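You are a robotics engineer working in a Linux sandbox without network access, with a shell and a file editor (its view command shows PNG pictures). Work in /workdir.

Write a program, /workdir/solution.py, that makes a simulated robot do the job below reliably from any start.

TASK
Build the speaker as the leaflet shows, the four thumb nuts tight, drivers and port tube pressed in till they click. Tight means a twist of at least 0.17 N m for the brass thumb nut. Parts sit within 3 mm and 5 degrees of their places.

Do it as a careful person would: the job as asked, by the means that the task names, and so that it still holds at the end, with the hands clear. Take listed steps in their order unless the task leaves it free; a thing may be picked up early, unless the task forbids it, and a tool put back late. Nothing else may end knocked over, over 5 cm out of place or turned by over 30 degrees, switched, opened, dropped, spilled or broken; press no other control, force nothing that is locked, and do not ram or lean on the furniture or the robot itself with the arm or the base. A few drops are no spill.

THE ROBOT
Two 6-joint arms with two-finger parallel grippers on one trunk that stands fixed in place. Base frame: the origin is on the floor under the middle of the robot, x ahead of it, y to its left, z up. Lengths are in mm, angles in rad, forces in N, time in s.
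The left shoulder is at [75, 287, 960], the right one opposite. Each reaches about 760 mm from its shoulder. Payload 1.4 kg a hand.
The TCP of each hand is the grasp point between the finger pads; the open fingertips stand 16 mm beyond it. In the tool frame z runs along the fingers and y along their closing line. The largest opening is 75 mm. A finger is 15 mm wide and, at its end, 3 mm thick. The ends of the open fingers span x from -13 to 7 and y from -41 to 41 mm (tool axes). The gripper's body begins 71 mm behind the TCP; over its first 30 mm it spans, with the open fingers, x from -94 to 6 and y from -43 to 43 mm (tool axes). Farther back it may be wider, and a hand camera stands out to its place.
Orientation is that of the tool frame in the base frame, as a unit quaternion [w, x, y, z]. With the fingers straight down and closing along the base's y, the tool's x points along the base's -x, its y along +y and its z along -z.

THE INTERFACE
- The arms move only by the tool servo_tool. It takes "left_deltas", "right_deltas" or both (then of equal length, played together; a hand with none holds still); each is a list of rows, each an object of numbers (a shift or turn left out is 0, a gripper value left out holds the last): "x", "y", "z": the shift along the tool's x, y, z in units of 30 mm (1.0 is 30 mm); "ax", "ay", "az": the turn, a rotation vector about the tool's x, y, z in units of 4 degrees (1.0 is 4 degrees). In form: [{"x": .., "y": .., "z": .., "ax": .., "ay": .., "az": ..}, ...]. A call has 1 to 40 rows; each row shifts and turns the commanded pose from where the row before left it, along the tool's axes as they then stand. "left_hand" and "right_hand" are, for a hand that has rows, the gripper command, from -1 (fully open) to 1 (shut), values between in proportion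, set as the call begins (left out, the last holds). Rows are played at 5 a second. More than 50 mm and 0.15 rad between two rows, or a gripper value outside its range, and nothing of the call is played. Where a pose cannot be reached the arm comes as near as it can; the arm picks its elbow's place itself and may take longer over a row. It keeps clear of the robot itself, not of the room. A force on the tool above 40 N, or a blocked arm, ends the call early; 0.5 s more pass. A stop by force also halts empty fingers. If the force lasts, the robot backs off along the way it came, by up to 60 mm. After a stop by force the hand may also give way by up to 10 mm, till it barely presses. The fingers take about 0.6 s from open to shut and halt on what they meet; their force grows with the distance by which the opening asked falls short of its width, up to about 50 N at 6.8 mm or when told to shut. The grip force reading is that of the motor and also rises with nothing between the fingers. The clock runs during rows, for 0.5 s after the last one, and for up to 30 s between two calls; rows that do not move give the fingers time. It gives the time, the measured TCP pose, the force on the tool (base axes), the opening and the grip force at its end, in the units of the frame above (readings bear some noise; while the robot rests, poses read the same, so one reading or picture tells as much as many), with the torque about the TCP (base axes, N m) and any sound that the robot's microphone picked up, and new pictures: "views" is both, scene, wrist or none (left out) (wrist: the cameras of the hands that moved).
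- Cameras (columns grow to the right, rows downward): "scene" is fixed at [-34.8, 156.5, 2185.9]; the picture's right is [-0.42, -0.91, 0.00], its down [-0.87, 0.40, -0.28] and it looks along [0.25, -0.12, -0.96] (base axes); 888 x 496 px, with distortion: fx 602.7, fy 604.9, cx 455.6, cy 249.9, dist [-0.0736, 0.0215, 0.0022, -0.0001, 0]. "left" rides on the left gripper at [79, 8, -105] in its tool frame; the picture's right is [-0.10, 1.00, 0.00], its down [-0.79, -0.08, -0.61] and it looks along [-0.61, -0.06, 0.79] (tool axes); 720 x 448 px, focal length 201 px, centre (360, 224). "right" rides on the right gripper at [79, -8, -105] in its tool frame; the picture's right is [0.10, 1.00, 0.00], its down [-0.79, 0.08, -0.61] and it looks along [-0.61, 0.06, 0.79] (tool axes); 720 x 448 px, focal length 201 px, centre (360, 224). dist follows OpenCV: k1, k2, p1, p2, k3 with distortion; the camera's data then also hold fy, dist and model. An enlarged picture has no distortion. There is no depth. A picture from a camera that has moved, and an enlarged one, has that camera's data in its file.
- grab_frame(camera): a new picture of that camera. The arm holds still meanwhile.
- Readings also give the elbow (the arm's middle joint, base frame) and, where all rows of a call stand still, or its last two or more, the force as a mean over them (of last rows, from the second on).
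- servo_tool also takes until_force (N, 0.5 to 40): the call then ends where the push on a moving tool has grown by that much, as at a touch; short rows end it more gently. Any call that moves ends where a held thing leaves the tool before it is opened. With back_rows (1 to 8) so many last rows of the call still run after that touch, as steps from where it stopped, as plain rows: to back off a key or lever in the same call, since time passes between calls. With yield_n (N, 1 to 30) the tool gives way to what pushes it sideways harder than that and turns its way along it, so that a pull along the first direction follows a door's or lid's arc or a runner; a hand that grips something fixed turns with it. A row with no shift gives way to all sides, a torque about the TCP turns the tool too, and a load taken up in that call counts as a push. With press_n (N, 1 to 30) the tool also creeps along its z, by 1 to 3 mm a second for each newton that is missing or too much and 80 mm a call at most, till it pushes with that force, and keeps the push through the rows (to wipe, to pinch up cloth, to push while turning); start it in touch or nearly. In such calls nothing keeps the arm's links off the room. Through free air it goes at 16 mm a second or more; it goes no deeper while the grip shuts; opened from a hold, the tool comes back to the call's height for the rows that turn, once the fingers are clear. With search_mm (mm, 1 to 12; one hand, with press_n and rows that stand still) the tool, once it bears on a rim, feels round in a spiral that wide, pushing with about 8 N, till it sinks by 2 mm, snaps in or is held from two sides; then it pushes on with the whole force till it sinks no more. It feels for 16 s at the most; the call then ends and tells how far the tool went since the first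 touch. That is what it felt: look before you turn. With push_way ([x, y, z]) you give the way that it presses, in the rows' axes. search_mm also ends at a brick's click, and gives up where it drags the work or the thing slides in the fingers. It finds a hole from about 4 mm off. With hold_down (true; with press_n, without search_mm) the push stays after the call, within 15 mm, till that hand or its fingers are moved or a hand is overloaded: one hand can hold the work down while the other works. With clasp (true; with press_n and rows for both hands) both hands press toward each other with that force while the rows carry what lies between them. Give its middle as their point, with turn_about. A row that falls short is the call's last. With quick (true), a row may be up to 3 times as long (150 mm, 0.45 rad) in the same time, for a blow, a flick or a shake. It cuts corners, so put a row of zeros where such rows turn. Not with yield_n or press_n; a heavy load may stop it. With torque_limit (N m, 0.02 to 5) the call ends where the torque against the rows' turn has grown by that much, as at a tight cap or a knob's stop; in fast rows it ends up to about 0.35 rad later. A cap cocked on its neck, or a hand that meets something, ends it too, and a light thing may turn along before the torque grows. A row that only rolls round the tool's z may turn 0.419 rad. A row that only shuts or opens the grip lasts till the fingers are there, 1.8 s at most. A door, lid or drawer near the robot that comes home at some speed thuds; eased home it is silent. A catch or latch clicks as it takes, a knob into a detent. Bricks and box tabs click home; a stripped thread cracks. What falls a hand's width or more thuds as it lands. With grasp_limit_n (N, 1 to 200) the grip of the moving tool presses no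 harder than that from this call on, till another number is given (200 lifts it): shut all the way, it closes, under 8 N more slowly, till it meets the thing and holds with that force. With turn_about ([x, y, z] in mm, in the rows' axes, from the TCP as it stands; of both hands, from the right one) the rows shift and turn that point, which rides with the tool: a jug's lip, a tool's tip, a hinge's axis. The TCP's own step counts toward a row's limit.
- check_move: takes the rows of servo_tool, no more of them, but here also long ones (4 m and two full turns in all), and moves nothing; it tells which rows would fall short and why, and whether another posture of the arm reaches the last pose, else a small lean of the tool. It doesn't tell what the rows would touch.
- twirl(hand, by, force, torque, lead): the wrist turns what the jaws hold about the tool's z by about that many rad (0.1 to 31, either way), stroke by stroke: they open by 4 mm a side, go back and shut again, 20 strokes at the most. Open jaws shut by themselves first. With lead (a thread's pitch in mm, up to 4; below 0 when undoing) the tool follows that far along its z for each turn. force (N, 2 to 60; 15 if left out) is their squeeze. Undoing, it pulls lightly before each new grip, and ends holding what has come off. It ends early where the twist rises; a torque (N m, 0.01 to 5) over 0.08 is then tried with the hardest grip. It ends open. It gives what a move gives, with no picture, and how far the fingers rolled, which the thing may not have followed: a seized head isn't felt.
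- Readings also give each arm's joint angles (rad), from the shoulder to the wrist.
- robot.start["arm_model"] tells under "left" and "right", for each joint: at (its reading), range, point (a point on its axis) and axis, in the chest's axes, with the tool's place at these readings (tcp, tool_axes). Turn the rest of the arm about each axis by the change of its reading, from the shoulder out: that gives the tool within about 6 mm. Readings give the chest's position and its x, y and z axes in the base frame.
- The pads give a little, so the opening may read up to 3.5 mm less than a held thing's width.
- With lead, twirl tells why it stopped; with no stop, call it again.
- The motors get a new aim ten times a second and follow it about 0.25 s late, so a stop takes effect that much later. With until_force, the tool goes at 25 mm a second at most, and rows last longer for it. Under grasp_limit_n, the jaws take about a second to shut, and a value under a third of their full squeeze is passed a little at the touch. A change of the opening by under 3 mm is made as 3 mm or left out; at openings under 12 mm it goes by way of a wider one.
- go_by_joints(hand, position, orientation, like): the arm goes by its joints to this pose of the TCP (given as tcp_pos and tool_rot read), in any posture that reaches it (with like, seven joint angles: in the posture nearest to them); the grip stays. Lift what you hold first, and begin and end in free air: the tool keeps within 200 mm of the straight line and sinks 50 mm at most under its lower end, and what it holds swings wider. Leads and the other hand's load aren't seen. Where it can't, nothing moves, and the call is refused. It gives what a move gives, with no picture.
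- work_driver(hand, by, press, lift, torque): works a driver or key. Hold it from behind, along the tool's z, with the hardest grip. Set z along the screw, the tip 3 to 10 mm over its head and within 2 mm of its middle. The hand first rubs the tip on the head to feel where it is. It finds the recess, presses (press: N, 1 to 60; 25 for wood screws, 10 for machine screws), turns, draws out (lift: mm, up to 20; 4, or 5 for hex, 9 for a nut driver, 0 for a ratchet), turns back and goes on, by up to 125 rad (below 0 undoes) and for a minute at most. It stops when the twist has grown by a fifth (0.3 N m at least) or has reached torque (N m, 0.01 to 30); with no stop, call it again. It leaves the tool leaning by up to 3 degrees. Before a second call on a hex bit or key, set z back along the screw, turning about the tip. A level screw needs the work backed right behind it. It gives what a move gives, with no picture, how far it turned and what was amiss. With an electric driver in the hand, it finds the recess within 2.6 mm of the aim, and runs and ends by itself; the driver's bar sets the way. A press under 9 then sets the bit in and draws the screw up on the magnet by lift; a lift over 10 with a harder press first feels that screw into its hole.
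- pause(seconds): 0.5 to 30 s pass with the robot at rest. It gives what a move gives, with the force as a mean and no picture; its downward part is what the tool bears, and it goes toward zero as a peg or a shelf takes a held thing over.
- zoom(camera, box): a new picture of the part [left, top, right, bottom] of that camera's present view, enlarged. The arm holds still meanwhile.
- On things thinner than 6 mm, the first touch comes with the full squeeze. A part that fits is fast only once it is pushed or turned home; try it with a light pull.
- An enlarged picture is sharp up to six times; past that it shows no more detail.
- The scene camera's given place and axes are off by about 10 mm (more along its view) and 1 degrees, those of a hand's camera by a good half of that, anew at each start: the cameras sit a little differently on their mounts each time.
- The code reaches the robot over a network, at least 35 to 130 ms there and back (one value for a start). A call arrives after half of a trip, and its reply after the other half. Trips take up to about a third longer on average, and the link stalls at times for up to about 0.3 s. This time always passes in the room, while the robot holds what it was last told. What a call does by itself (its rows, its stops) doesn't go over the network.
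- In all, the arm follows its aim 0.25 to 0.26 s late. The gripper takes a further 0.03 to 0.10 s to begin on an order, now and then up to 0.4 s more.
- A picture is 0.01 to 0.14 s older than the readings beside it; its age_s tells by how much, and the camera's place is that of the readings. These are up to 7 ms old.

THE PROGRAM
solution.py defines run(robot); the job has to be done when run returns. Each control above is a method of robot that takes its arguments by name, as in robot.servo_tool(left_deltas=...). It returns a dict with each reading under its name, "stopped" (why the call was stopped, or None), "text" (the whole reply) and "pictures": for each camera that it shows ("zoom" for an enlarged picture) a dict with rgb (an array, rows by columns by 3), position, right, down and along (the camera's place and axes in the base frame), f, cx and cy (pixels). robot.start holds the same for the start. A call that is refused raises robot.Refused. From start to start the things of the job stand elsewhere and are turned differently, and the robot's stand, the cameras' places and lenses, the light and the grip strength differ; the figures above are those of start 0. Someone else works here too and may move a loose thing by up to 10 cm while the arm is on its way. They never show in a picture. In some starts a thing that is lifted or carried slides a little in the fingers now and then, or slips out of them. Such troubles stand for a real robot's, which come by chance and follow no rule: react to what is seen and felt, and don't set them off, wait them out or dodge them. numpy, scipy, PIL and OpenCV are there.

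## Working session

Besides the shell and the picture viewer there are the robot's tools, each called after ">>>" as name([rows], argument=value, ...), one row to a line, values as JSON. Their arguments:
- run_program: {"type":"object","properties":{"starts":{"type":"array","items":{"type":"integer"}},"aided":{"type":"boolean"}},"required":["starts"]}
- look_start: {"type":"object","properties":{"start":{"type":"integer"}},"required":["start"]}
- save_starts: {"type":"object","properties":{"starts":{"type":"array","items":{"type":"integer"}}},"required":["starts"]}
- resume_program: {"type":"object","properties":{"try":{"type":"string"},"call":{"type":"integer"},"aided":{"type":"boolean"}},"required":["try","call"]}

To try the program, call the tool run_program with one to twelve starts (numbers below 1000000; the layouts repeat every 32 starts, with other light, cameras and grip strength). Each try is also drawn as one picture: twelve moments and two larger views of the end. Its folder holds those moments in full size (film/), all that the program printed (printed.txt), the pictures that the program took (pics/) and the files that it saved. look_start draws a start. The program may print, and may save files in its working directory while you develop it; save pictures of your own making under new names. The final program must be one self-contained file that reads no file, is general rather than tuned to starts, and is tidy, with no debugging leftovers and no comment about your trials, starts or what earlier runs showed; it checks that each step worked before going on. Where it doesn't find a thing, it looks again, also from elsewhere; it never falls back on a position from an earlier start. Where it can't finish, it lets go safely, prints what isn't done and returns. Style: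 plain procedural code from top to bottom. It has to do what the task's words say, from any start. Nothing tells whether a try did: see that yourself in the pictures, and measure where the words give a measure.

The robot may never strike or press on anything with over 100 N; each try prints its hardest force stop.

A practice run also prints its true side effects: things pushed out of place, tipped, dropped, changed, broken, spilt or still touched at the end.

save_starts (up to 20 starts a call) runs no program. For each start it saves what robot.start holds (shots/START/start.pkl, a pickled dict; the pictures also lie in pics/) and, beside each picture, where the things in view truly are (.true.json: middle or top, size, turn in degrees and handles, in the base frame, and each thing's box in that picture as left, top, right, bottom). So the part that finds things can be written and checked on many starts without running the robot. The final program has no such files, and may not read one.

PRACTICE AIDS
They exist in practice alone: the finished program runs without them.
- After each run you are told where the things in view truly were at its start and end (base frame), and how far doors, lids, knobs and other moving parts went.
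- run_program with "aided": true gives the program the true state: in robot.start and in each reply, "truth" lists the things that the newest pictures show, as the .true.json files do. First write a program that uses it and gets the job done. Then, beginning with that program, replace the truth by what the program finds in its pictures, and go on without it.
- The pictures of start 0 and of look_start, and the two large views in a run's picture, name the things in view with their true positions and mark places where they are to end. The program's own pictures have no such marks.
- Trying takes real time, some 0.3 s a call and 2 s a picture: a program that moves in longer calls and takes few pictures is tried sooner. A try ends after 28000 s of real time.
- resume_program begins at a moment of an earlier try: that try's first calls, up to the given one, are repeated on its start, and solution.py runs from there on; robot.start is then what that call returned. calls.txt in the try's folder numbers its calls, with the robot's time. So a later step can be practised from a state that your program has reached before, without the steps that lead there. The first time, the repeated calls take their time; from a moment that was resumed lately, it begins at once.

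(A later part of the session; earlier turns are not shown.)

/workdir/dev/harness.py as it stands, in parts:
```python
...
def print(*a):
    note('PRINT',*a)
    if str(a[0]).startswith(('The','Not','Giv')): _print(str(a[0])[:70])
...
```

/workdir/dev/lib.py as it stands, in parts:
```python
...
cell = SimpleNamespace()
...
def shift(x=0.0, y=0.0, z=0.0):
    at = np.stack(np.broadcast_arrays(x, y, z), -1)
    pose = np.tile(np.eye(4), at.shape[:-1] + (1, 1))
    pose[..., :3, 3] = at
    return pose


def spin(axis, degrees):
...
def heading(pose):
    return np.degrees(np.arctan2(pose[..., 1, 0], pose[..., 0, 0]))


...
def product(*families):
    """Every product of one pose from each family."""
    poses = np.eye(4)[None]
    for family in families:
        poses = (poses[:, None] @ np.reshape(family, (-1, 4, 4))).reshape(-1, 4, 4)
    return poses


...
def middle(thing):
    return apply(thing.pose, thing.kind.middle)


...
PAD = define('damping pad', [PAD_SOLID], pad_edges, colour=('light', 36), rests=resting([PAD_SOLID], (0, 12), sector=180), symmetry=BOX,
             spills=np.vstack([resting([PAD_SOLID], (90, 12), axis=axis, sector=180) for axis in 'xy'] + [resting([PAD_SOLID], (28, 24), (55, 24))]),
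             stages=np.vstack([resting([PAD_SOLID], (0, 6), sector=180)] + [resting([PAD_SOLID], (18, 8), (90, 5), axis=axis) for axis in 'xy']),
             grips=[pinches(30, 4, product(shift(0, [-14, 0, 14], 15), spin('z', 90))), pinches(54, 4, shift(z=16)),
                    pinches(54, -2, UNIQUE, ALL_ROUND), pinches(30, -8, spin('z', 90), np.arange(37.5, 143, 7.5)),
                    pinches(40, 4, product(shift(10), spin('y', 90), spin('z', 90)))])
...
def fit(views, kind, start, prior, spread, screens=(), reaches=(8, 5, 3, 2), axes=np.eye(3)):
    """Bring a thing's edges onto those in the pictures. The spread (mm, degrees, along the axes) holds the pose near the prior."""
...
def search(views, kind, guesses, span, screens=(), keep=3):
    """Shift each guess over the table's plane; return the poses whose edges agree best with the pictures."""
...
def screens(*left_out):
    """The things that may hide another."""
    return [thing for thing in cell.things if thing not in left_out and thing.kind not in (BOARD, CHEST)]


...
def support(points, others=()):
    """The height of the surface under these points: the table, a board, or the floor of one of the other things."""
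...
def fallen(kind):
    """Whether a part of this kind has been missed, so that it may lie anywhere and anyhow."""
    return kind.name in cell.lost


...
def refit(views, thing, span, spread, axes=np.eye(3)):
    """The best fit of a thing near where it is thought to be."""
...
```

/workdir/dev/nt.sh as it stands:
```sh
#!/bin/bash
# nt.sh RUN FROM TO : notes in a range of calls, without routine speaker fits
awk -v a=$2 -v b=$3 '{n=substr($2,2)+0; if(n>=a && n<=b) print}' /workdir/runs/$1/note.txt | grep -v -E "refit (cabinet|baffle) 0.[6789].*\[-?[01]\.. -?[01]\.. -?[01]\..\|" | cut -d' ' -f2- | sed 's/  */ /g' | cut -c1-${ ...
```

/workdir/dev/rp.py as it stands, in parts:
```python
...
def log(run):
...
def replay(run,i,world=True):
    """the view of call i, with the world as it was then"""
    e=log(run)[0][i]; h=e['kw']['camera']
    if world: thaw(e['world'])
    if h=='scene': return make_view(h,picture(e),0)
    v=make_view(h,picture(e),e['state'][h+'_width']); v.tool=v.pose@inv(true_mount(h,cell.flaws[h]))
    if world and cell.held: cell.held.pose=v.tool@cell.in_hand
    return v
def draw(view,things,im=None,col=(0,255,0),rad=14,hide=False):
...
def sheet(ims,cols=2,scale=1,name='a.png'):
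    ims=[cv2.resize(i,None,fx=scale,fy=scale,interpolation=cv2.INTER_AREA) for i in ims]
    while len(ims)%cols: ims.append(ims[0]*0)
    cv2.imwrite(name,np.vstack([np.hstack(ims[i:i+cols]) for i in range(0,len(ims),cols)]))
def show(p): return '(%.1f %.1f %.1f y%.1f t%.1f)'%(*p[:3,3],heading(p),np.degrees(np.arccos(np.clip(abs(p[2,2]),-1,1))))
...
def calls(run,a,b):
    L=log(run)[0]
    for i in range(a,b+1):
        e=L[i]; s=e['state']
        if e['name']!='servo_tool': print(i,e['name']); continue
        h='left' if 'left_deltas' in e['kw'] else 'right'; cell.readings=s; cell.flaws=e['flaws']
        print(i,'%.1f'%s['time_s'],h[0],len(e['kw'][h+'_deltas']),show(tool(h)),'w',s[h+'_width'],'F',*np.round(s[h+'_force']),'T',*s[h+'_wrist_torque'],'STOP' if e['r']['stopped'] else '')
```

View /workdir/dev/a.png

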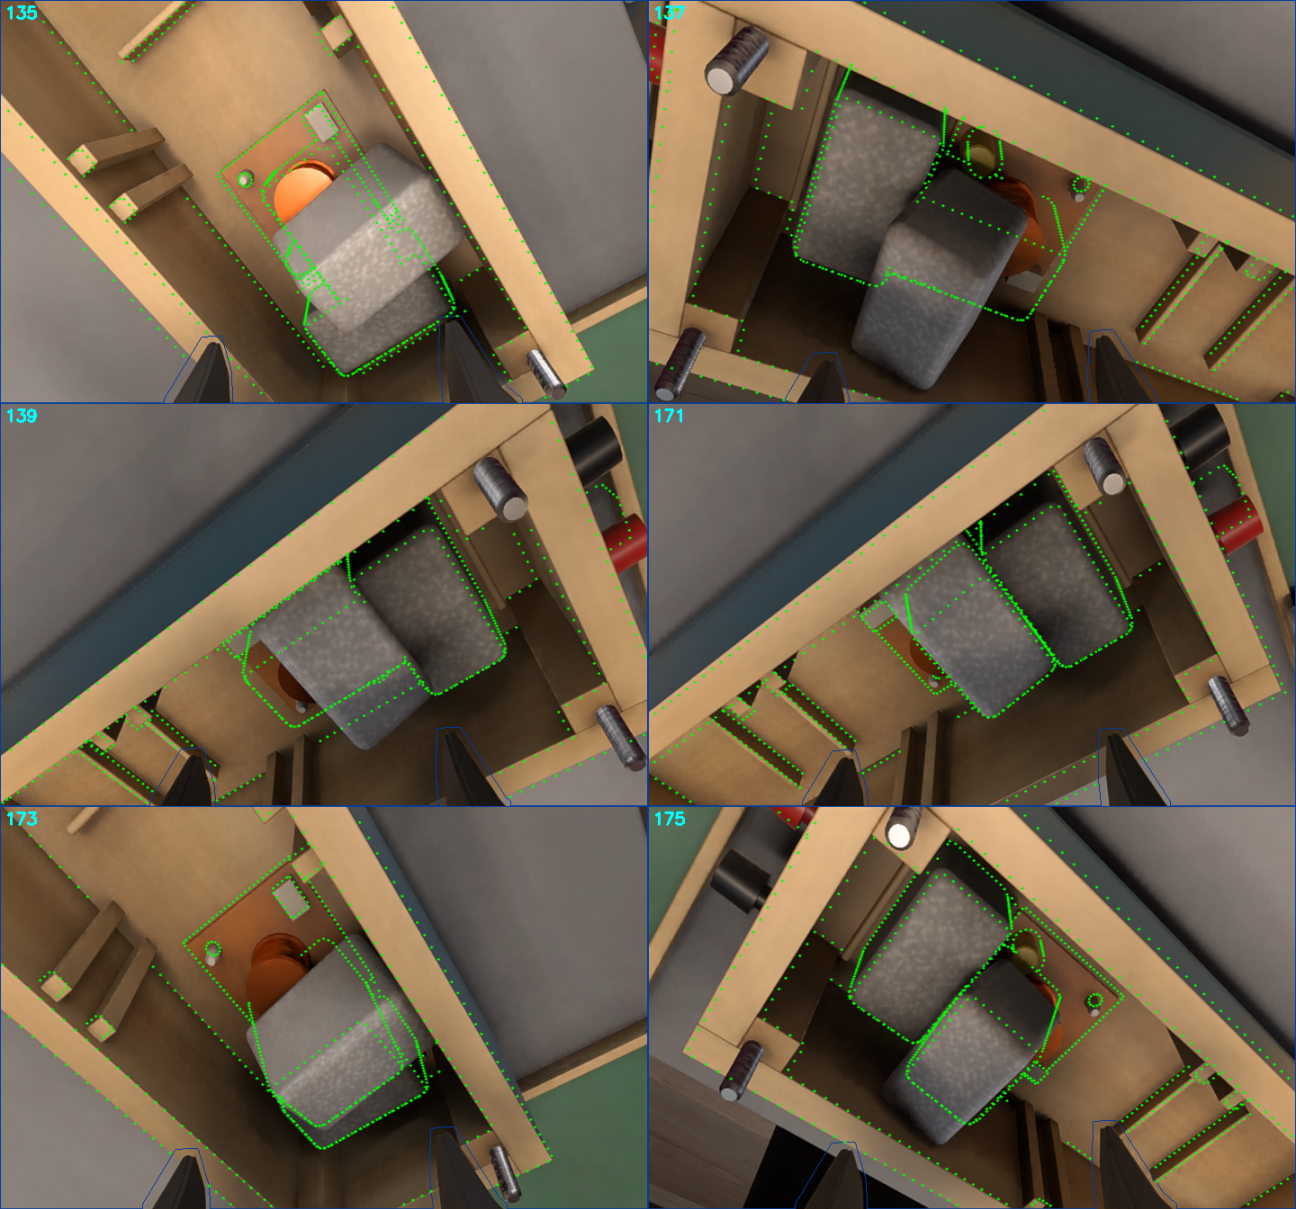

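```bash
cd /workdir/dev && cat > t1.py <<'E'
from rp import *
import time,lib
run='053_start244'
def recognise2(views, kind, place, span, others, lifts):
    floor = shift(z=support(place[:3, 3], others if fallen(kind) else ()) - place[2, 3]) @ place
    floors = shift(z=lifts) @ floor
    guesses = search(views, kind, product(floors, np.vstack([kind.rests,kind.spills])), span, others, 8)
    fits = [fit(views, kind, guess, guess, [15, 15, 5, 8, 8, 15], others) for guess in guesses]
    return max(fits, key=evidence)
ims=[]
for ii in [(135,137,139),(171,173,175),(197,199,202),(217,219,222)]:
    vs=[replay(run,i) for i in ii]
    thing=[t for t in cell.things if t.kind is PAD and t.place is None][0]
    at=middle(thing); others=screens(thing)
    print(ii,show(thing.pose))
    for v in vs:
        t=time.time(); f=recognise2([v],PAD,shift(*at)@spin('z',heading(thing.pose)),22,others,[0,12,24,36]); print('  ',show(f.pose),'%.2f %d'%(f.share,f.count),'%.1f s'%(time.time()-t))
    t=time.time(); f=recognise2(vs,PAD,shift(*at)@spin('z',heading(thing.pose)),22,others,[0,12,24,36]); print(' all',show(f.pose),'%.2f %d'%(f.share,f.count),'%.1f s'%(time.time()-t))
    thing.pose=f.pose
    print('   ',['%.2f'%refit([v], thing, 8, [4, 4, 3, 2, 2, 2]).share for v in vs])
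    ims+=[draw(v,[thing],hide=True) for v in vs]
sheet(ims,3,0.6)
E
python3 t1.py
```

```text
(135, 137, 139) (314.0 92.0 775.0 y0.0 t0.0)
   (307.0 100.3 798.2 y-76.6 t48.0) 0.56 92 3.1 s
   (310.0 103.3 799.6 y89.3 t4.1) 0.50 76 3.0 s
   (309.7 97.3 795.1 y89.7 t23.4) 0.62 91 2.7 s
 all (307.1 103.0 797.4 y89.6 t3.2) 0.37 152 8.0 s
    ['0.26', '0.54', '0.52']
(171, 173, 175) (313.6 98.1 793.1 y91.6 t85.7)
   (310.8 116.3 807.8 y-36.7 t84.3) 0.52 95 2.8 s
   (308.7 100.9 797.4 y92.2 t25.1) 0.73 117 2.2 s
   (296.6 98.5 780.8 y71.6 t83.9) 0.62 51 2.1 s
 all (309.4 102.0 788.8 y-89.6 t33.2) 0.40 136 7.4 s
    ['0.54', '0.30', '0.40']
(197, 199, 202) (313.2 96.9 775.0 y93.9 t0.0)
   (306.5 100.0 799.6 y93.6 t50.2) 0.63 116 2.9 s
   (300.0 84.2 791.3 y79.0 t55.0) 0.48 63 2.5 s
   (306.3 98.3 810.5 y106.5 t2.9) 0.56 39 2.5 s
 all (306.8 97.5 806.3 y-69.2 t85.2) 0.37 133 8.4 s
    ['0.47', '0.22', '0.51']
(217, 219, 222) (309.1 94.8 787.0 y92.7 t5.0)
   (307.1 99.7 795.9 y91.1 t51.3) 0.59 110 2.9 s
   (309.9 86.6 791.4 y-81.0 t55.5) 0.51 76 2.8 s
   (308.0 101.6 799.3 y94.0 t51.0) 0.67 118 2.6 s
 all (308.8 99.3 801.0 y89.1 t51.2) 0.39 197 7.9 s
    ['0.65', '0.81', '0.79']
```

```bash
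cd /workdir && dev/nt.sh 053_start246 612 690 220
```

```text
#613 refit tweeter 0.37 n19 [10.2 0.4 -0.1|0.0 -0.0 0.1]
#614 refit tweeter 0.31 n15 [9.9 2.3 -0.8|0.2 -0.3 1.1]
#614 INSPECT tweeter (320.7 -9.6 752.7 y0.0 t0.0)
#621 refit tweeter 0.15 n17 [6.4 -7.6 -1.1|0.4 -0.2 0.0]
#621 refit tweeter 0.12 n10 [0.5 0.1 0.7|0.2 0.3 0.0]
#621 refit tweeter 0.13 n10 [0.3 0.2 0.2|-0.1 -0.3 -0.0]
#621 refit tweeter 0.26 n20 [5.9 -6.9 -1.8|0.5 -0.1 -0.0]
#621 inspected False (320.7 -9.6 752.7 y1.7 t2.9) up 1.00 TRUE ['340 -17 758 y-27 t71']
#621 FORGET tweeter (320.1 -9.4 766.1 y1.7 t2.9)
#621 REPLAN
#621 CHECKPOINT fill tweeter real 1709 cpu 88
#623 CHANGED tweeter ['(274.0 643.9 753.5 y0.0 t0.0)', '(354.0 627.9 753.5 y0.0 t0.0)'] TRUE ['340 -17 758 y-27 t71'] cab ['419 86 794 y-91 t0'] (403.0 93.5 794.5 y0.0 t0.0)
#623 INSPECT tweeter (274.0 643.9 753.5 y0.0 t0.0)
#630 refit tweeter 0.11 n12 [-1.5 -1.7 1.1|-0.1 -0.0 -0.0]
#630 refit tweeter 0.10 n14 [7.1 6.3 -0.3|0.1 -0.1 0.1]
#630 refit tweeter 0.09 n9 [0.1 0.1 -0.3|-0.0 0.0 -0.0]
#630 refit tweeter 0.11 n11 [0.1 0.2 -0.3|-0.0 -0.1 0.0]
#630 inspected False (274.0 643.9 753.5 y0.0 t0.0) up 1.00 TRUE ['340 -17 758 y-27 t71']
#630 INSPECT tweeter (354.0 627.9 753.5 y0.0 t0.0)
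#636 refit tweeter 0.12 n12 [-0.2 -0.4 0.4|0.3 0.2 -0.0]
#636 refit tweeter 0.11 n12 [0.9 -5.7 -1.3|0.2 0.2 -0.0]
#636 refit tweeter 0.14 n15 [-6.6 -1.1 1.7|0.1 0.1 -0.0]
#636 refit tweeter 0.16 n18 [0.3 -0.0 0.4|0.0 0.1 0.0]
#636 inspected False (354.0 627.9 753.5 y0.0 t0.0) up 1.00 TRUE ['340 -17 758 y-27 t71']
#636 INSPECT tweeter (320.7 -9.7 753.5 y0.0 t0.0)
#644 refit tweeter 0.11 n12 [6.9 -3.8 0.8|0.1 -0.4 -0.0]
#644 refit tweeter 0.38 n65 [-1.8 -5.6 -0.9|0.9 1.2 -1.9]
#644 refit tweeter 0.12 n9 [0.7 -0.3 -0.4|0.0 0.1 -0.0]
#644 refit tweeter 0.26 n20 [6.5 -6.7 -1.5|0.5 0.1 -0.0]
#644 inspected True (328.3 -8.0 757.6 y0.3 t66.9) up 0.39 TRUE ['340 -17 758 y-27 t71']
#646 TAKE tweeter (340.7 -7.8 762.9 y0.3 t66.9) right span 42.0 (331.9 -7.8 772.1 y0.6 t30.6) merit 0.01 stop (292.9 -114.6 771.1 y-60.0 t72.0)
#649 refit tweeter 0.65 n102 [-0.7 -5.7 -0.1|0.0 -0.2 -0.4]
#650 refit tweeter 0.67 n106 [-1.8 -0.3 -2.8|-0.4 5.4 0.1]
#651 STOP servo_tool stopped in row 10 (right hand): the force on the tool passed its limit at 45 N (the readings are from after the stop); the commanded pose is now the measured one
#651 PRINT stopped in row 10 (right hand): the force on the tool passed its limit at 45 N (the readings are from after the stop); the commanded pose is now the measured one; trying again
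#651 GET CLEAR F [-2.6 0.2 2.2] T [ 0.07 -0.05 0.01] w 55.8 g 0.0 
#653 LOOK AGAIN
#654 CHECKPOINT fill tweeter real 1789 cpu 98
#656 TAKE tweeter (338.3 -13.8 760.0 y-1.1 t72.1) right span 42.0 (330.4 -10.6 769.5 y2.7 t29.6) merit 0.01 stop (292.9 -114.6 771.1 y-60.0 t72.0)
#660 refit tweeter 0.73 n73 [1.3 0.8 0.1|0.2 -4.0 -0.4]
#660 REPLAN
#660 CHECKPOINT fill tweeter real 1808 cpu 102
#662 TAKE tweeter (339.6 -13.0 760.1 y-0.7 t68.1) right span 41.81615372668594 (321.9 -13.1 774.4 y-0.0 t15.0) merit 1.00 stop (344.0 -317.6 772.5 y-90.7 t68.1)
#666 refit tweeter 0.61 n53 [-0.7 0.2 1.2|-0.5 -0.6 0.5]
#669 taken F [ 0.2 1.8 -0.1] T [ 0.05 -0.04 -0.23] w 40.6 g 50.2 
#669 SET DOWN (344.0 -317.6 772.5 y-90.7 t68.1)
#671 refit tweeter 0.71 n96 [0.2 0.9 0.4|3.9 -0.2 -0.7]
#673 let go F [-0.3 -0.4 1.8] T [0.05 0.03 0. ] w 40.6 g 50.3 
#677 CHECKPOINT fill tweeter real 1839 cpu 107
#679 INSPECT tweeter (343.6 -305.1 765.9 y0.0 t0.0)
#685 refit tweeter 0.62 n88 [1.0 5.6 -2.3|-0.1 -0.2 -0.7]
#685 refit tweeter 0.62 n87 [-0.2 3.1 -1.5|-0.3 -0.1 -0.6]
#685 refit tweeter 0.62 n87 [-0.0 3.5 -1.3|-0.3 -0.1 -0.5]
#685 refit tweeter 0.46 n64 [1.1 -3.6 0.7|0.3 0.3 1.3]
#685 inspected True (344.9 -302.6 765.1 y-92.2 t70.8) up 0.33 TRUE ['353 -312 766 y-120 t71']
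#685 TAKE tweeter (345.0 -315.3 769.6 y-92.2 t70.8) right span 42.0 (345.1 -320.3 777.7 y89.4 t40.8) merit 0.25 final (401.2 109.6 849.0 y60.3 t0.0)
#688 refit tweeter 0.82 n128 [-1.8 2.9 -0.6|0.1 0.0 0.1]
#688 refit port tube 0.84 n134 [-4.4 5.3 -0.6|0.0 0.0 0.5]
#689 refit tweeter 0.72 n113 [-0.1 -0.2 1.7|-0.6 -0.9 0.4]
```

```bash
cd /workdir && dev/nt.sh 053_start246 575 613 200 | grep -v PECK; for s in 246 254 255 256 264 266; do echo == $s; grep -n -B14 "off its place" runs/053_start$s/printed.txt | grep -E "let go|refit damp|off its|TRUE|JUDGE" | cut -c1-200 | head -20; done
```

```text
#575 press 0 F6 Tx -0.06
#576 press 0 F12 Tx -0.07
#577 press 0 F17 Tx -0.08
#578 HEARD snap
#578 press 0 F20 Tx -0.11
#579 pressed True
#579 CHECKPOINT fill woofer real 1630 cpu 85
#581 TAKE woofer (434.6 -265.4 787.3 y5.4 t2.6) right span 58.0 (434.8 -264.3 796.3 y-99.6 t4.9) merit 0.78 final (401.9 54.3 849.0 y165.2 t0.0)
#585 refit woofer 0.89 n141 [-0.7 1.0 0.9|-1.7 0.7 -0.8]
#588 taken F [ 0.3 0.5 -2.3] T [-0.04 -0.05 0.01] w 56.9 g 49.9 
#590 refit baffle 0.81 n189 [2.4 1.1 1.1|-0.7 0.2 0.2]
#591 refit woofer 0.77 n106 [0.3 0.0 -0.0|-0.0 0.6 -0.0]
#593 off [-0.5 0.6 39.1|0.3 0.6 0.0] F [ 1. 0. -1.] w 56.9
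#594 off [-0.5 -0.8 -0.1|0.2 0.1 0.1] F [3. 4. 3.] w 56.9
#595 off [0.8 -0.9 0.6|0.2 0.1 0.1] F [-2. -2. -2.] w 56.9
#595 let go F [-1.5 -2.3 -1.8] T [-0.01 -0.04 0. ] w 56.9 g 50.2 
#600 refit woofer 0.89 n141 [-1.0 -0.1 0.0|0.0 0.1 0.2]
#600 refit woofer 0.91 n123 [-0.9 -0.2 -0.2|0.9 1.0 3.1]
#600 CHECKPOINT press woofer real 1665 cpu 86
#604 refit baffle 0.75 n159 [-1.4 -2.4 0.0|-0.3 0.2 -0.1]
#606 press 0 F5 Tx -0.08
#607 press 0 F13 Tx -0.08
#608 HEARD snap
#608 press 0 F17 Tx -0.37
#609 pressed True
#609 CHECKPOINT fill tweeter real 1685 cpu 87
#611 TAKE tweeter (320.1 -9.4 766.1 y1.7 t2.9) left span 42.0 (318.1 -9.7 775.0 y16.9 t10.1) merit 0.84 final (402.9 110.5 849.0 y-119.8 t0.0)
#613 refit tweeter 0.37 n19 [10.2 0.4 -0.1|0.0 -0.0 0.1]
== 246
== 254
== 255
== 256
== 264
== 266
```

```bash
cd /workdir && cat dev/harness.py dev/pad2.py dev/nt.sh
```

```text
# ======== dev harness (not in the final program)
import pickle, sys, time, traceback, io
np.set_printoptions(precision=2, suppress=True, linewidth=200)
LIMIT=3000; LOG=[]; NOTE=open('note.txt','w'); T0=time.time()
def note(*a): _print('%.0f #%d'%(cell.readings['time_s'],len(LOG)-1),*a,file=NOTE,flush=True)
_print=print
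def print(*a):
    note('PRINT',*a)
    if str(a[0]).startswith(('The','Not','Giv')): _print(str(a[0])[:70])
_call=call
def call(name, **kw):
    if time.time()-T0>LIMIT: raise RuntimeError('dev limit')
    r=_call(name,**kw)
    LOG.append(dict(name=name,kw=kw,r={k:v for k,v in r.items() if k!='pictures'},state={k:v for k,v in cell.readings.items() if k not in('pictures','truth','arm_model')},
        pics={c:{k:v for k,v in p.items() if k!='rgb'} for c,p in (r.get('pictures') or {}).items()},flaws={h:f.copy() for h,f in cell.flaws.items()},
        world=freeze() if name=='zoom' else None))
    if r.get('stopped'): note('STOP',name,r['stopped'])
    if 'leant' in str(r.get('text')): note('PRINT','LEANT')
    if r.get('heard'): note('HEARD',r['heard'])
    return r
def dev_start(robot):
    r=robot.start
    LOG.append(dict(name='start',kw=None,r={k:v for k,v in r.items() if k!='pictures'},state={k:v for k,v in r.items() if k!='pictures'},pics={c:{k:v for k,v in p.items() if k!='rgb'} for c,p in (r.get('pictures') or {}).items()}))
def dev_save(): pickle.dump(LOG,open('log.pkl','wb'))
def show(p): return '(%.1f %.1f %.1f y%.1f t%.1f)'%(*p[:3,3],heading(p),np.degrees(np.arccos(np.clip(abs(p[2,2]),-1,1))))
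def diff(a,b):
    t=twist_between(a,b); return '[%.1f %.1f %.1f|%.1f %.1f %.1f]'%(*t[:3],*np.degrees(t[3:]))
def dev_draw(view,things,tag):
    im=np.ascontiguousarray((np.exp(view.log)-12).clip(0,255).astype('uint8')[:,:,::-1])
    cv2.drawContours(im,cv2.findContours(view.free,cv2.RETR_LIST,cv2.CHAIN_APPROX_NONE)[0],-1,(160,60,0),1)
    for t,pose in things:
        for name,ed in visible_edges(view,t.kind,pose,screens(t)):
            for q in to_pixels(view,apply(pose,ed[:,:3])): cv2.circle(im,(int((q[0]-.5)*16),int((q[1]-.5)*16)),16,(0,255,0),-1,cv2.LINE_AA,4)
    cv2.putText(im,'%d %s'%(len(LOG)-1,tag),(5,20),0,0.6,(255,255,0),2); cv2.imwrite('ov_%03d.jpg'%(len(LOG)-1),im)
_refit,_snap=refit,snap
def snap(*a,**k):
    cell.view=_snap(*a,**k); return cell.view
def refit(views,thing,*a,**k):
    f=_refit(views,thing,*a,**k)
    if len(views)==1 and views[0] is getattr(cell,'view',None) and (views[0].f>250 or f.count<0.6*f.shown or gap(f.pose,thing.pose)[0]>3):
        note('  refit',thing.kind.name,'%.2f n%d'%(f.share,f.count),diff(thing.pose,f.pose)); dev_draw(views[0],[(thing,f.pose)],'%.2f'%f.share)
    return f
_off=off_place
def off_place(h,place):
    r=_off(h,place)
    if getattr(cell,'noted',None)==len(LOG): return r
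    cell.noted=len(LOG); note('  off',diff(place,inv(cell.cabinet.pose)@tool(h)@cell.in_hand),'F',np.round(cell.readings[h+'_force']),'w',width(h)); return r
def status(h,goal=None,tag=''):
    r=cell.readings; note(tag,'F',np.round(r[h+'_force'],1),'T',np.round(r[h+'_wrist_torque'],2),'w',r[h+'_width'],'g',r[h+'_grasp_force'],diff(goal,tool(h)) if goal is not None else '')
KINDS={k.name:k for k in list(globals().values()) if isinstance(k,Record) and hasattr(k,'solids')}
def freeze():
    d={k:v for k,v in vars(cell).items() if k not in ('robot','things','boards','cabinet','held','view','lenses','readings','last_seen','overview')}
    d['lenses']={h:{k:v for k,v in l.items() if k!='rgb'} for h,l in cell.lenses.items()}
    d['readings']={k:v for k,v in cell.readings.items() if k not in('pictures','truth','arm_model','text')}
    d['things']=[{**vars(t),'kind':t.kind.name} for t in cell.things]; d['heldi']=cell.things.index(cell.held) if cell.held else None
    return pickle.dumps(d)
def checkpoint(tag):
    open('cp_%03d.pkl'%(len(LOG)-1),'wb').write(freeze()); note('CHECKPOINT',tag,'real %d cpu %d'%(time.time()-T0,time.process_time()))
def restore(robot,d):
    cell.bad_grasps=[]; vars(cell).update(d); cell.scene_size=(888,496); cell.lost=cell.lost if isinstance(cell.lost,dict) else dict(cell.lost); cell.robot=robot; cell.things=[Record(**{'inspected':False,**t,'kind':KINDS[t['kind']]}) for t in d['things']]
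    cell.boards=[t for t in cell.things if t.kind is BOARD]; cell.cabinet=[t for t in cell.things if t.kind is CABINET][0]
    cell.wall=cell.boards[1].pose[1,3]+968; cell.lost={k:v if v.ndim==2 else shift(*v) for k,v in cell.lost.items()}
    cell.held=cell.things[d['heldi']] if d['heldi'] is not None else None
def _trace(name,before=None,after=None):
    fn=globals()[name]
    def g(*a,**k):
        if before: before(*a,**k)
        r=fn(*a,**k)
        if after: after(r,*a,**k)
        return r
    globals()[name]=g
def _things(*a):
    for t in cell.things[1:]: note('   ',t.kind.name,show(shift(*middle(t)-t.pose[:3,3])@t.pose),'' if t.place is None else 'placed')
_trace('survey',after=_things)
_trace('look_again',lambda *a:note('LOOK AGAIN'))
def _truth(kind):
    return ['%d %d %d y%d t%d'%(*t['centre'],t['yaw'],t['tilt']) for t in LOG[-1]['r'].get('truth') or [] if t['name'].endswith(kind.name)]
_trace('changed_places',after=lambda r,k:note('CHANGED',k.name,[show(shift(*apply(p,k.middle))) for p in r[:4]],'TRUE',_truth(k),'cab',_truth(CABINET),show(shift(*middle(cell.cabinet)))))
_trace('look_round',lambda h,a=0:note('LOOK ROUND',h,a))
_trace('feel_stud',after=lambda r,h,s,p:note('FELT',diff(p,r)))
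_trace('servo',after=lambda r,h,a,*b,**k:sys._getframe(2).f_code.co_name=='bear_down' and note('  press 0','F%.0f'%cell.readings[h+'_force'][2],'Tx %.2f'%(cell.readings[h+'_wrist_torque']@tool(h)[:3,0])))
_trace('get_clear',lambda:status(cell.active,tag='GET CLEAR'))
_trace('bring_cabinet',lambda:checkpoint('cabinet'))
_trace('fill',lambda s,p:checkpoint('fill '+s.kind.name))
_trace('tighten',lambda n:checkpoint('tighten'),lambda r,n:note('tight',r))
_trace('press_home',lambda n:checkpoint('press '+n.kind.name),lambda r,n:note('pressed',r))
_trace('take',lambda t,p,*a:note('TAKE',t.kind.name,show(t.pose),p.hand,'span',p.span,show(t.pose@p.relabel@p.grasp),'merit %.2f'%p.merit,'final' if p.final else 'stop',show(p.goal)),
       lambda r,t,p,*a:status(p.hand,tag='  taken') if r else note('REPLAN'))
_trace('push',lambda *a,**k:k.get('pace')==2.5 and note('PECK'))
_trace('inspect',lambda t:note('INSPECT',t.kind.name,show(shift(*middle(t)))),lambda r,t:note('  inspected',r,show(shift(*middle(t)-t.pose[:3,3])@t.pose),'up %.2f'%t.pose[2,2],'TRUE',_truth(t.kind)))
_trace('forget',lambda t:note('FORGET',t.kind.name,show(t.pose)))
_trace('set_down',lambda h,p:note('SET DOWN',show(p)))
_trace('let_go',lambda h,*a:status(h,tag='  let go'))
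_survey=survey
def dev_resume(robot):
    import base64; restore(robot,pickle.loads(base64.b64decode(RESUME))); LOG.extend([LOG[0]]*RESUME_AT)
def judge(robot):
    truth=call('zoom',camera='scene',box=[0,0,888,496]).get('truth')
    if not truth: return
    cab=[t for t in truth if t['name']=='speaker cabinet'][0]
    origin=shift(*cab['centre'])@spin('z',cab['yaw'])@shift(*-CABINET.middle); out=[]
    for kind,step in STEPS.items():
        found=[t for t in truth if t['name'].endswith(kind.name)]
        for place in step.places:
            at=apply(place,kind.middle)-(0,0,5.5*(kind is NUT))
            offs=[(apply(inv(origin),np.array(t['centre']))-at,t) for t in found]
            d,t=min(offs,key=lambda o:np.linalg.norm(o[0])) if offs else (np.ones(3)*99,None)
            turn=(t['yaw']-cab['yaw']-heading(place)+90)%180-90 if t and kind.symmetry is not ROUND else 0
            tilt=min(t['tilt'],180-t['tilt']) if t else 0
            if np.linalg.norm(d)>2.2 or abs(d[2]-0.4)>0.9 or abs(turn)>2.5 or tilt>1: out.append('%s %s y%d t%d'%(kind.name,np.round(d,1),turn,tilt))
    note('JUDGE',out); _print('JUDGE',out)
_run=run
def run(robot):
    dev_start(robot)
    if 'RESUME' in globals(): globals().update(start_up=dev_resume,survey=lambda:None)
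    try: _run(robot); judge(robot)
    except Exception: _print(traceback.format_exc()[-300:]); note(traceback.format_exc())
    finally: dev_save(); _print('t %d real %d from %s'%(cell.readings['time_s'],time.time()-T0,time.strftime('%H:%M',time.gmtime(T0))))
from rp import *
import sys,re,os
out=[]
for R in sys.argv[1:]:
  for d in sorted(glob.glob(f'/workdir/runs/{R}*')):
    run=os.path.basename(d); L,E=log(run)
    N=open(d+'/note.txt').read().split('\n')
    cps=[(int(re.search(r'#(\d+)',l).group(1)),l) for l in N if 'CHECKPOINT fill' in l]
    b=[i for i,l in cps if 'brace' in l]; f=[i for i,l in cps if 'baffle' in l]; p=[i for i,l in cps if 'pad' in l]
    if not b or not f or not L[-1]['r'].get('truth'): continue
    T=L[-1]['r']['truth']; cab=[t for t in T if t['name']=='speaker cabinet'][0]
    # average truth over all the moments after both pads are placed
    tru={0:set(),1:set()}
    for e in L[b[0]:]:
        T=e['r'].get('truth') or []; cab=[t for t in T if t['name']=='speaker cabinet']
        if not cab: continue
        cab=cab[0]; a=np.radians(cab['yaw']); Rm=np.array([[np.cos(a),np.sin(a)],[-np.sin(a),np.cos(a)]])
        for t in T:
            if t['name'].endswith('damping pad'):
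                q=Rm@(np.array(t['centre'][:2])-cab['centre'][:2])-(8,0); k=int(q[0]>-20); tru[k].add(tuple(np.round(q-([-94,50][k],0),1)))
    tru={k:np.mean(list(v),0) for k,v in tru.items()}
    # confirm calls
    conf={}
    for l in N:
        m=re.search(r'#(\d+)\s+refit damping pad',l)
        if m and int(m.group(1))<=b[0]:
            i=int(m.group(1)); thaw(L[i]['world'])
            if cell.held is None:
                for t in parts(PAD):
                    if t.place is None:
                        q=(inv(cell.cabinet.pose)@t.pose)[:3,3]
                        if abs(q[1])<0.01 and abs(q[2]+49.4)<0.01: conf[int(q[0]>-20)]=i
    for k,i in conf.items():
        for e in E:
            if e['i']<i or e['i']>f[0] or e['kw']['camera']=='scene': continue
            v=replay(run,e['i'])
            if v.f<250: continue
            pads=[t for t in parts(PAD) if abs((inv(cell.cabinet.pose)@t.pose)[0,3]-[-94,50][k])<0.1 and t is not cell.held]
            if not pads: continue
            t=pads[0]; place=inv(cell.cabinet.pose)@t.pose
            if not in_sight(v,to_pixels(v,t.pose[:3,3]+(0,0,20))): continue
            if e['i']>i:
                c=refit([v],cell.cabinet,3,[3,3,1.5,.4,.4,1.5])
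                if c.share<0.5 or c.count<100: continue
                put_speaker(c.pose); t.pose=cell.cabinet.pose@place
            s=refit([v],t,3,[3,3,.3,.3,.3,3])
            if s.share<0.45: continue
            q=(inv(cell.cabinet.pose)@s.pose)[:3,3]-place[:3,3]; eye=apply(inv(t.pose),v.pose[:3,3]); eye=apply(inv(cell.cabinet.pose),v.pose[:3,3])-place[:3,3]
            out.append((run,k,e['i']==i,*q[:2],*tru[k],s.share,s.count,*eye,v.f))
            print(run,k,e['i'],'C' if e['i']==i else ' ',np.round(q[:2],1),np.round(tru[k],1),'%.2f %d'%(s.share,s.count),np.round(eye),'f%d'%v.f,flush=True)
pickle.dump(out,open('/tmp/pad2.pkl','wb'))
#!/bin/bash
# nt.sh RUN FROM TO : notes in a range of calls, without routine speaker fits
awk -v a=$2 -v b=$3 '{n=substr($2,2)+0; if(n>=a && n<=b) print}' /workdir/runs/$1/note.txt | grep -v -E "refit (cabinet|baffle) 0.[6789].*\[-?[01]\.. -?[01]\.. -?[01]\..\|" | cut -d' ' -f2- | sed 's/  */ /g' | cut -c1-${4:-170}
```

```bash
cd /workdir && for s in 246 254 255 256 264 266; do echo == $s; grep -B9 "off its place" runs/053_start$s/note.txt | grep -E "let go|refit damp|off its" | cut -d' ' -f2- | sed 's/  */ /g'| cut -c1-120 | head -20; done; cd dev; cat > t2.py <<'E'
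from rp import *
L,E=log('053_start246')
last=None
for i,e in enumerate(L):
    T=e['r'].get('truth') or []
    t=[(np.round(t['centre']).tolist(),round(t['tilt'])) for t in T if t['name'].endswith('tweeter')]
    if t and t!=last: print(i,e['name'],t); last=t
E
python3 t2.py | head -20
```

```text
== 246
#90 let go F [0.3 0.3 1.2] T [0.03 0. 0.01] w 53.4 g 10.6 
#95 refit damping pad 0.70 n105 [-2.2 1.4 0.0|0.1 0.0 -0.1]
#95 refit damping pad 0.74 n110 [-2.3 1.8 -0.3|2.7 -0.2 0.0]
#95 PRINT the damping pad is off its place; trying again
== 254
#91 let go F [0.2 0. 0.4] T [0.02 0. 0. ] w 53.8 g 5.7 
#96 refit damping pad 0.78 n116 [-2.1 -0.5 0.0|0.1 -0.1 -0.1]
#96 refit damping pad 0.81 n121 [-2.0 -0.3 -0.2|1.8 -0.1 0.2]
#96 PRINT the damping pad is off its place; trying again
== 255
#87 let go F [ 0.9 -1. 0.7] T [-0.02 0.02 0.05] w 53.8 g 5.7 
#92 refit damping pad 0.71 n95 [-2.3 1.2 0.0|0.0 -0.0 0.2]
#92 refit damping pad 0.76 n102 [-2.1 1.9 0.1|3.5 -0.9 0.8]
#92 PRINT the damping pad is off its place; trying again
== 256
#89 let go F [ 0.1 -0.8 -0.2] T [ 0.04 0.03 -0.01] w 53.6 g 9.4 
#94 refit damping pad 0.71 n91 [-3.0 0.1 0.0|0.0 -0.0 0.1]
#94 refit damping pad 0.69 n89 [-3.0 0.7 0.3|3.0 0.4 -0.2]
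#94 PRINT the damping pad is off its place; trying again
#129 let go F [ 0.5 -0.2 0.4] T [-0.01 0.05 -0.01] w 53.6 g 9.6 
#134 refit damping pad 0.69 n103 [-1.9 -1.1 0.0|0.1 -0.0 0.3]
#134 refit damping pad 0.74 n109 [-2.0 -0.9 -0.5|2.7 -0.1 0.4]
#134 PRINT the damping pad is off its place; trying again
== 264
#136 let go F [ 0.1 -0.3 -0.2] T [-0.01 0.02 -0.05] w 53.7 g 11.4 
#141 refit damping pad 0.78 n137 [-2.5 0.3 0.2|0.3 -0.2 -0.1]
#141 refit damping pad 0.82 n143 [-2.5 0.4 0.2|0.5 -0.6 0.0]
#141 PRINT the damping pad is off its place; trying again
#164 let go F [ 0.6 -0.2 0.4] T [0.02 0.03 0.03] w 29.7 g 10.1 
#169 refit damping pad 0.61 n69 [-1.2 2.1 -0.1|-0.0 0.0 0.2]
#169 refit damping pad 0.68 n76 [-0.1 1.3 -1.5|-0.2 -0.2 0.2]
#169 PRINT the damping pad is off its place; trying again
#210 let go F [-0.7 0. 0.2] T [-0.02 0.04 0.05] w 53.7 g 7.4 
#215 refit damping pad 0.72 n127 [-2.8 0.3 0.1|0.2 -0.0 0.2]
#215 refit damping pad 0.73 n128 [-2.7 -0.0 -0.4|0.3 -0.9 0.5]
#215 PRINT the damping pad is off its place; trying again
#284 let go F [-3.3 1.1 1.2] T [ 0.01 0.01 -0.02] w 53.7 g 8.5 
#289 refit damping pad 0.63 n111 [-2.8 0.7 0.1|0.1 -0.0 0.0]
#289 refit damping pad 0.76 n136 [-2.6 0.8 -0.1|1.4 -1.0 0.2]
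#289 PRINT the damping pad is off its place; trying again
== 266
#92 let go F [ 0.4 -0.9 -0.1] T [ 0.03 0. -0.02] w 53.6 g 9.4 
#97 refit damping pad 0.68 n100 [2.0 0.2 0.1|0.1 0.0 0.1]
#97 refit damping pad 0.73 n107 [1.8 0.4 -0.2|2.7 0.5 0.2]
#97 PRINT the damping pad is off its place; trying again
#118 let go F [ 0.9 -0.8 1. ] T [-0.02 0.1 0. ] w 29.6 g 9.7 
#123 refit damping pad 0.67 n92 [2.9 0.7 -0.1|0.0 0.0 0.7]
#123 refit damping pad 0.71 n94 [3.4 1.0 -1.0|1.3 -3.0 0.7]
#123 PRINT the damping pad is off its place; trying again
0 start [([335.0, -17.0, 753.0], 0)]
43 servo_tool [([343.0, -17.0, 758.0], 71)]
44 servo_tool [([342.0, -17.0, 758.0], 71)]
319 servo_tool [([341.0, -17.0, 758.0], 71)]
407 servo_tool [([340.0, -17.0, 758.0], 71)]
668 servo_tool [([340.0, -19.0, 758.0], 71)]
669 servo_tool [([337.0, -24.0, 802.0], 72)]
670 servo_tool [([358.0, -307.0, 798.0], 73)]
672 servo_tool [([353.0, -314.0, 772.0], 69)]
673 servo_tool [([352.0, -312.0, 766.0], 69)]
675 servo_tool [([353.0, -312.0, 766.0], 71)]
691 servo_tool [([354.0, -312.0, 766.0], 71)]
692 servo_tool [([352.0, -310.0, 811.0], 71)]
693 servo_tool [([419.0, 97.0, 881.0], 1)]
694 servo_tool [([419.0, 97.0, 876.0], 1)]
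697 servo_tool [([418.0, 100.0, 857.0], 1)]
699 servo_tool [([418.0, 100.0, 856.0], 0)]
700 servo_tool [([419.0, 102.0, 844.0], 0)]
701 servo_tool [([419.0, 102.0, 837.0], 0)]
702 servo_tool [([419.0, 102.0, 836.0], 0)]
```

```bash
cd /workdir && dev/nt.sh 053_start246 28 52 200; cd dev; cat > t2.py <<'E'
from rp import *
L,E=log('053_start246')
calls('053_start246',36,46)
for i in range(36,47):
    T=L[i]['r'].get('truth') or []
    print(i,[(t['name'],np.round(t['centre']).tolist(),round(t['yaw']),round(t['tilt'])) for t in T if t['name'].endswith(('cabinet','tweeter'))])
E
python3 t2.py
```

```text
#32 parts board (414.8 407.7 746.0 y-5.3 t0.0) 
#32 parts board (432.0 -205.0 746.0 y2.5 t0.0) 
#32 cabinet (407.6 109.4 794.5 y-3.3 t0.0) placed
#32 baffle (501.0 398.3 768.0 y-95.4 t0.0) 
#32 leaflet (728.4 81.5 869.4 y0.4 t3.0) 
#32 window brace (392.5 494.3 781.7 y84.8 t0.8) 
#32 crossover (358.3 343.4 766.8 y-175.4 t9.7) 
#32 damping pad (306.4 408.9 767.6 y85.5 t3.1) 
#32 damping pad (315.0 520.5 767.0 y149.1 t2.2) 
#32 thumb nut (529.5 -322.4 755.8 y-5.3 t3.7) 
#32 thumb nut (445.2 -168.3 753.0 y3.7 t3.4) 
#32 thumb nut (405.9 -109.0 756.8 y-87.5 t24.7) 
#32 thumb nut (297.2 -275.7 756.3 y-3.7 t5.8) 
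#32 woofer (549.8 -138.6 766.3 y6.8 t1.6) 
#32 woofer (434.7 -264.5 766.8 y5.4 t2.6) 
#32 tweeter (320.7 -9.6 752.7 y1.7 t2.9) 
#32 port tube (542.5 -231.4 763.2 y-128.9 t83.3) 
#32 CHECKPOINT cabinet real 140 cpu 25
#34 TAKE cabinet (415.6 109.0 825.0 y-3.3 t0.0) left span 19 (414.7 63.5 813.0 y176.7 t7.0) merit 0.99 final (403.9 85.0 825.0 y-90.0 t0.0)
#41 taken F [-0.4 0.2 -9. ] T [-0.36 -0.07 -0.01] w 18.7 g 50.2 
#41 SET DOWN (403.9 85.0 825.0 y-90.0 t0.0)
#44 let go F [-1.8 1. 0.7] T [-0.09 -0.23 -0.04] w 18.7 g 49.6 
#48 refit cabinet 0.85 n351 [-3.1 2.9 -0.5|-0.1 0.0 0.6]
#48 CHECKPOINT cabinet real 201 cpu 30
#50 CHECKPOINT fill crossover real 213 cpu 32
#52 TAKE crossover (358.5 345.4 755.1 y-175.4 t9.7) left span 24 (357.7 344.9 783.6 y94.3 t11.5) merit 0.80 final (400.4 132.9 757.5 y-89.4 t0.0)
36 113.2 l 29 (414.2 62.2 866.0 y177.0 t7.6) w 33.1 F 0.0 1.0 0.0 T 0.02 0.03 -0.03 
37 zoom
38 zoom
39 116.8 l 13 (414.7 62.2 812.5 y177.1 t6.9) w 33.1 F 0.0 -0.0 0.0 T -0.02 0.04 0.01 
40 118.0 l 2 (414.1 63.1 811.2 y176.8 t6.7) w 18.7 F -1.0 0.0 0.0 T 0.0 0.06 -0.05 
41 119.8 l 6 (409.8 64.3 832.0 y176.9 t4.6) w 18.7 F -0.0 0.0 -9.0 T -0.36 -0.07 -0.01 
42 124.9 l 22 (350.0 85.8 845.7 y90.6 t7.0) w 18.7 F 1.0 -0.0 -7.0 T -0.06 0.28 -0.01 
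43 126.9 l 7 (356.6 84.9 816.7 y90.4 t6.9) w 18.7 F 0.0 0.0 -8.0 T -0.05 0.32 -0.03 
44 129.8 l 12 (355.5 85.2 810.9 y90.3 t7.1) w 18.7 F -2.0 1.0 1.0 T -0.09 -0.23 -0.04 
45 130.8 l 2 (355.1 84.9 811.2 y90.3 t7.2) w 18.7 F -0.0 -0.0 -0.0 T 0.07 -0.19 0.02 
46 132.0 l 2 (355.2 85.0 811.1 y90.3 t7.2) w 28.9 F 1.0 0.0 1.0 T 0.02 0.0 0.02 
36 [('speaker cabinet', [425.0, 101.0, 794.0], -5, 0), ('tweeter', [335.0, -17.0, 753.0], -10, 0)]
37 [('speaker cabinet', [425.0, 101.0, 794.0], -5, 0), ('tweeter', [335.0, -17.0, 753.0], -10, 0)]
38 [('speaker cabinet', [425.0, 101.0, 794.0], -5, 0), ('tweeter', [335.0, -17.0, 753.0], -10, 0)]
39 [('speaker cabinet', [425.0, 101.0, 794.0], -5, 0), ('tweeter', [335.0, -17.0, 753.0], -10, 0)]
40 [('speaker cabinet', [425.0, 101.0, 794.0], -5, 0), ('tweeter', [335.0, -17.0, 753.0], -10, 0)]
41 [('speaker cabinet', [420.0, 101.0, 813.0], -5, 2), ('tweeter', [335.0, -17.0, 753.0], -10, 0)]
42 [('speaker cabinet', [410.0, 85.0, 825.0], -91, 3), ('tweeter', [335.0, -17.0, 753.0], -10, 0)]
43 [('speaker cabinet', [418.0, 85.0, 797.0], -91, 1), ('tweeter', [343.0, -17.0, 758.0], -32, 71)]
44 [('speaker cabinet', [418.0, 85.0, 795.0], -91, 0), ('tweeter', [342.0, -17.0, 758.0], -27, 71)]
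45 [('speaker cabinet', [418.0, 85.0, 794.0], -91, 0), ('tweeter', [342.0, -17.0, 758.0], -27, 71)]
46 [('speaker cabinet', [418.0, 85.0, 794.0], -91, 0), ('tweeter', [342.0, -17.0, 758.0], -27, 71)]
```

```bash
cd /workdir && cat src/e_moving.py
```

```text
# ---------------------------------------------------------------- moving

MAP_CORNER, MAP_SIZE = np.array([60, -760]), np.array([860, 1520])
SWING = np.array([0.45, 0.0, 0.0, 0.0, -0.5, 0.6])
PARKED = {'left': np.array([-45.0, -25, 110, 72, 0, 0]), 'right': np.array([55.0, -25, 110, 72, 0, 0])}


def call(name, **arguments):
    try:
        reply = getattr(cell.robot, name)(**arguments)
    except cell.robot.Refused as refusal:
        raise Trouble(f'{name} was refused: {refusal}') from None
    if reply.get('time_s') is not None:
        cell.readings.update(reply)
    cell.sounds += str(reply.get('heard') or '')
    return reply


def read_tool(hand):
    axes = Rotation.from_quat(np.roll(cell.readings[hand + '_tool_rot'], -1)).as_matrix()
    return frame(cell.readings[hand + '_tcp_pos'], axes)


def tool(hand):
    return true_tool(hand, cell.flaws[hand], read_tool(hand))


def width(hand):
    return cell.readings[hand + '_width']


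def stance(x, y, z, yaw, tilt):
    """The tool pointing down, its fingertips tilted away from its camera's side."""
    return shift(x, y, z) @ spin('z', yaw) @ spin('y', 180 - tilt)


def height_map(things, margin):
    """The height of whatever lies within the margin of each square millimetre."""
    solids = [apply(thing.pose, solid) for thing in things for solid in thing.kind.solids]
    heights = np.full(MAP_SIZE, TABLE, 'float32')
    for solid in sorted(solids, key=lambda corners: corners[:, 2].max()):
        outline = cv2.convexHull(np.round(solid[:, :2] - MAP_CORNER)[:, ::-1].astype('int32'))
        cv2.fillConvexPoly(heights, outline, float(solid[:, 2].max()))
    return cv2.dilate(heights, cv2.getStructuringElement(cv2.MORPH_ELLIPSE, (2 * margin + 1,) * 2))


def headroom(heights, poses, points):
    """How far points that ride on these poses could be lowered before they touch."""
    room = []
    for some in np.array_split(np.float32(poses), 1 + len(poses) // 300):
        placed = np.float32(points) @ some[:, :3, :3].transpose(0, 2, 1) + some[:, None, :3, 3]
        x, y = (np.clip(placed[..., k] - (MAP_CORNER[k] - 0.5), 0, MAP_SIZE[k] - 1).astype('int32') for k in (0, 1))
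        room.append((placed[..., 2] - heights[x, y]).min(1))
    return np.concatenate(room)


def arm_room(hand, heights, tools, points):
    """The headroom of points that ride on the tool, and of the motor that stands out from the wrist's bend."""
    bends = FEET[hand] @ links(solve_joints(inv(FEET[hand]) @ tools))[2]
    return np.minimum(headroom(heights, tools, points), headroom(heights, bends, MOTOR_POINTS))


def standing(*left_out):
    return [thing for thing in cell.things if thing is not cell.held and thing not in left_out]


def aims_for(hand, way, extra=0.0):
    """The commands that bring the tool to these poses, given how far the soft joints lagged last."""
    joints = joints_for(hand, np.asarray(way), JOINT_LOW[2] - 8) + cell.lags[hand] + extra
    return FEET[hand] @ links(np.clip(joints, JOINT_LOW - (0, 0, 16, 0, 0, 0), JOINT_HIGH))[-1]


def servo(hand, aims, pace=30.0, opening=None, rest=1, **options):
    """Play the way through these commanded poses, at most that many mm a row. Tells whether the torque limit ended it."""
    rows, last = [], cell.aims[hand]
    for aim in aims:
        distance, angle = gap(last, aim)
        count = int(max(distance / pace, angle / min(pace / 2, 24 if 'quick' in options else 8))) + 1
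        step = twist_between(last, aim) / count
        for k in range(count):
            back = nudge(last, step * k)[:3, :3].T
            values = np.r_[back @ step[:3] / 30, np.degrees(back @ step[3:]) / 4]
            rows.append(dict(zip(('x', 'y', 'z', 'ax', 'ay', 'az'), values.tolist())))
        last = aim
    rows += [{'x': 0.0}] * rest
    if opening is not None:
        options[hand + '_hand'] = float(np.clip(1 - opening / 37.5, -1, 1))
    for first in range(0, len(rows), 40):
        reply = call('servo_tool', **{hand + '_deltas': rows[first:first + 40]}, **options)
        if reply['stopped'] or len(aims) and 'out of reach' in reply['text']:
            if "robot's body" in reply['text']:
                away_from_chest = dict(zip('xyz', read_tool(hand)[0, :3].tolist()))
                call('servo_tool', **{hand + '_deltas': [away_from_chest]})
            cell.aims[hand] = read_tool(hand)
            if reply['stopped'] and 'torque_limit' in options:
                return True
            raise Trouble(reply['stopped'] or 'the arm falls short')
    cell.aims[hand] = last
    return False


def renew_aim(hand):
    """A stop leaves the commanded pose unknown by some mm; in free air, set it outright."""
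    aim = cell.aims[hand]
    call('go_by_joints', hand=hand, position=aim[:3, 3].tolist(), like=list(cell.readings[hand + '_joint angles']),
         orientation=np.roll(Rotation.from_matrix(aim[:3, :3]).as_quat(), 1).tolist())


def grip(hand, opening, force=200):
    servo(hand, [], opening=opening, rest=2 if force > 50 else 5, grasp_limit_n=force)


def note_lag(hand, trust=1.0):
    aim, read = (solve_joints(inv(FEET[hand]) @ pose) for pose in (cell.aims[hand], read_tool(hand)))
    cell.lags[hand] += trust * (aim - read - cell.lags[hand])


def push(hand, *way, pace=5.0, **options):
    return servo(hand, aims_for(hand, way), pace, **options)


def come_down(hand, goal, drop, pace, way=(), **options):
    """Come to a pose from above and from one side, so that each joint's play is taken up the same way every time."""
    down = shift(z=[drop, drop - 1, 7, 4.5, 2.5, 1, 0]) @ goal
    aims = aims_for(hand, [*way, down[0], *down])
    aims[-8] = aims_for(hand, down[0], SWING)
    servo(hand, aims, pace, **options)


def settle(hand, goal, way=(), pace=15.0, trust=0.6, **options):
    """Come to a pose in free air, and learn the joints' lag there."""
    come_down(hand, goal, 11, pace, way, **options)
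    note_lag(hand, trust)


def park(hand):
    travel(hand, tool_for(hand, PARKED[hand]), 40)


def travel(hand, goal, opening=None):
    """Go to a pose by way of the joints, over everything that stands in between."""
    if leeway(hand, goal) < -12:
        raise Trouble('a place is out of reach')
    if cell.active != hand:
        park(cell.active)
    cell.active = hand
    start, end = joints_for(hand, tool(hand)), joints_for(hand, goal)
    way = tool_for(hand, np.linspace(start, end, int(np.abs((end - start) / (1, 1, 1, 1.5, 1.5, 1.7)).max() / 4.2) + 2))
    points = hand_points(max(width(hand), opening or 0))
    if cell.held:
        points = np.vstack([points, apply(cell.in_hand, cell.held.kind.points)])
    needed = way[:, 2, 3] + np.maximum(18 - arm_room(hand, height_map(standing(), 14), way, points), 0)
    apart = np.abs(np.subtract.outer(*[np.arange(len(way))] * 2))
    way[:, 2, 3] = (needed - 25 * np.maximum(apart - 1, 0)).max(1)
    way = way if way[-1, 2, 3] > goal[2, 3] + 11 else way[:-1]
    settle(hand, goal, way, 32.0 if cell.held else 45.0, 1.0, opening=opening)
```

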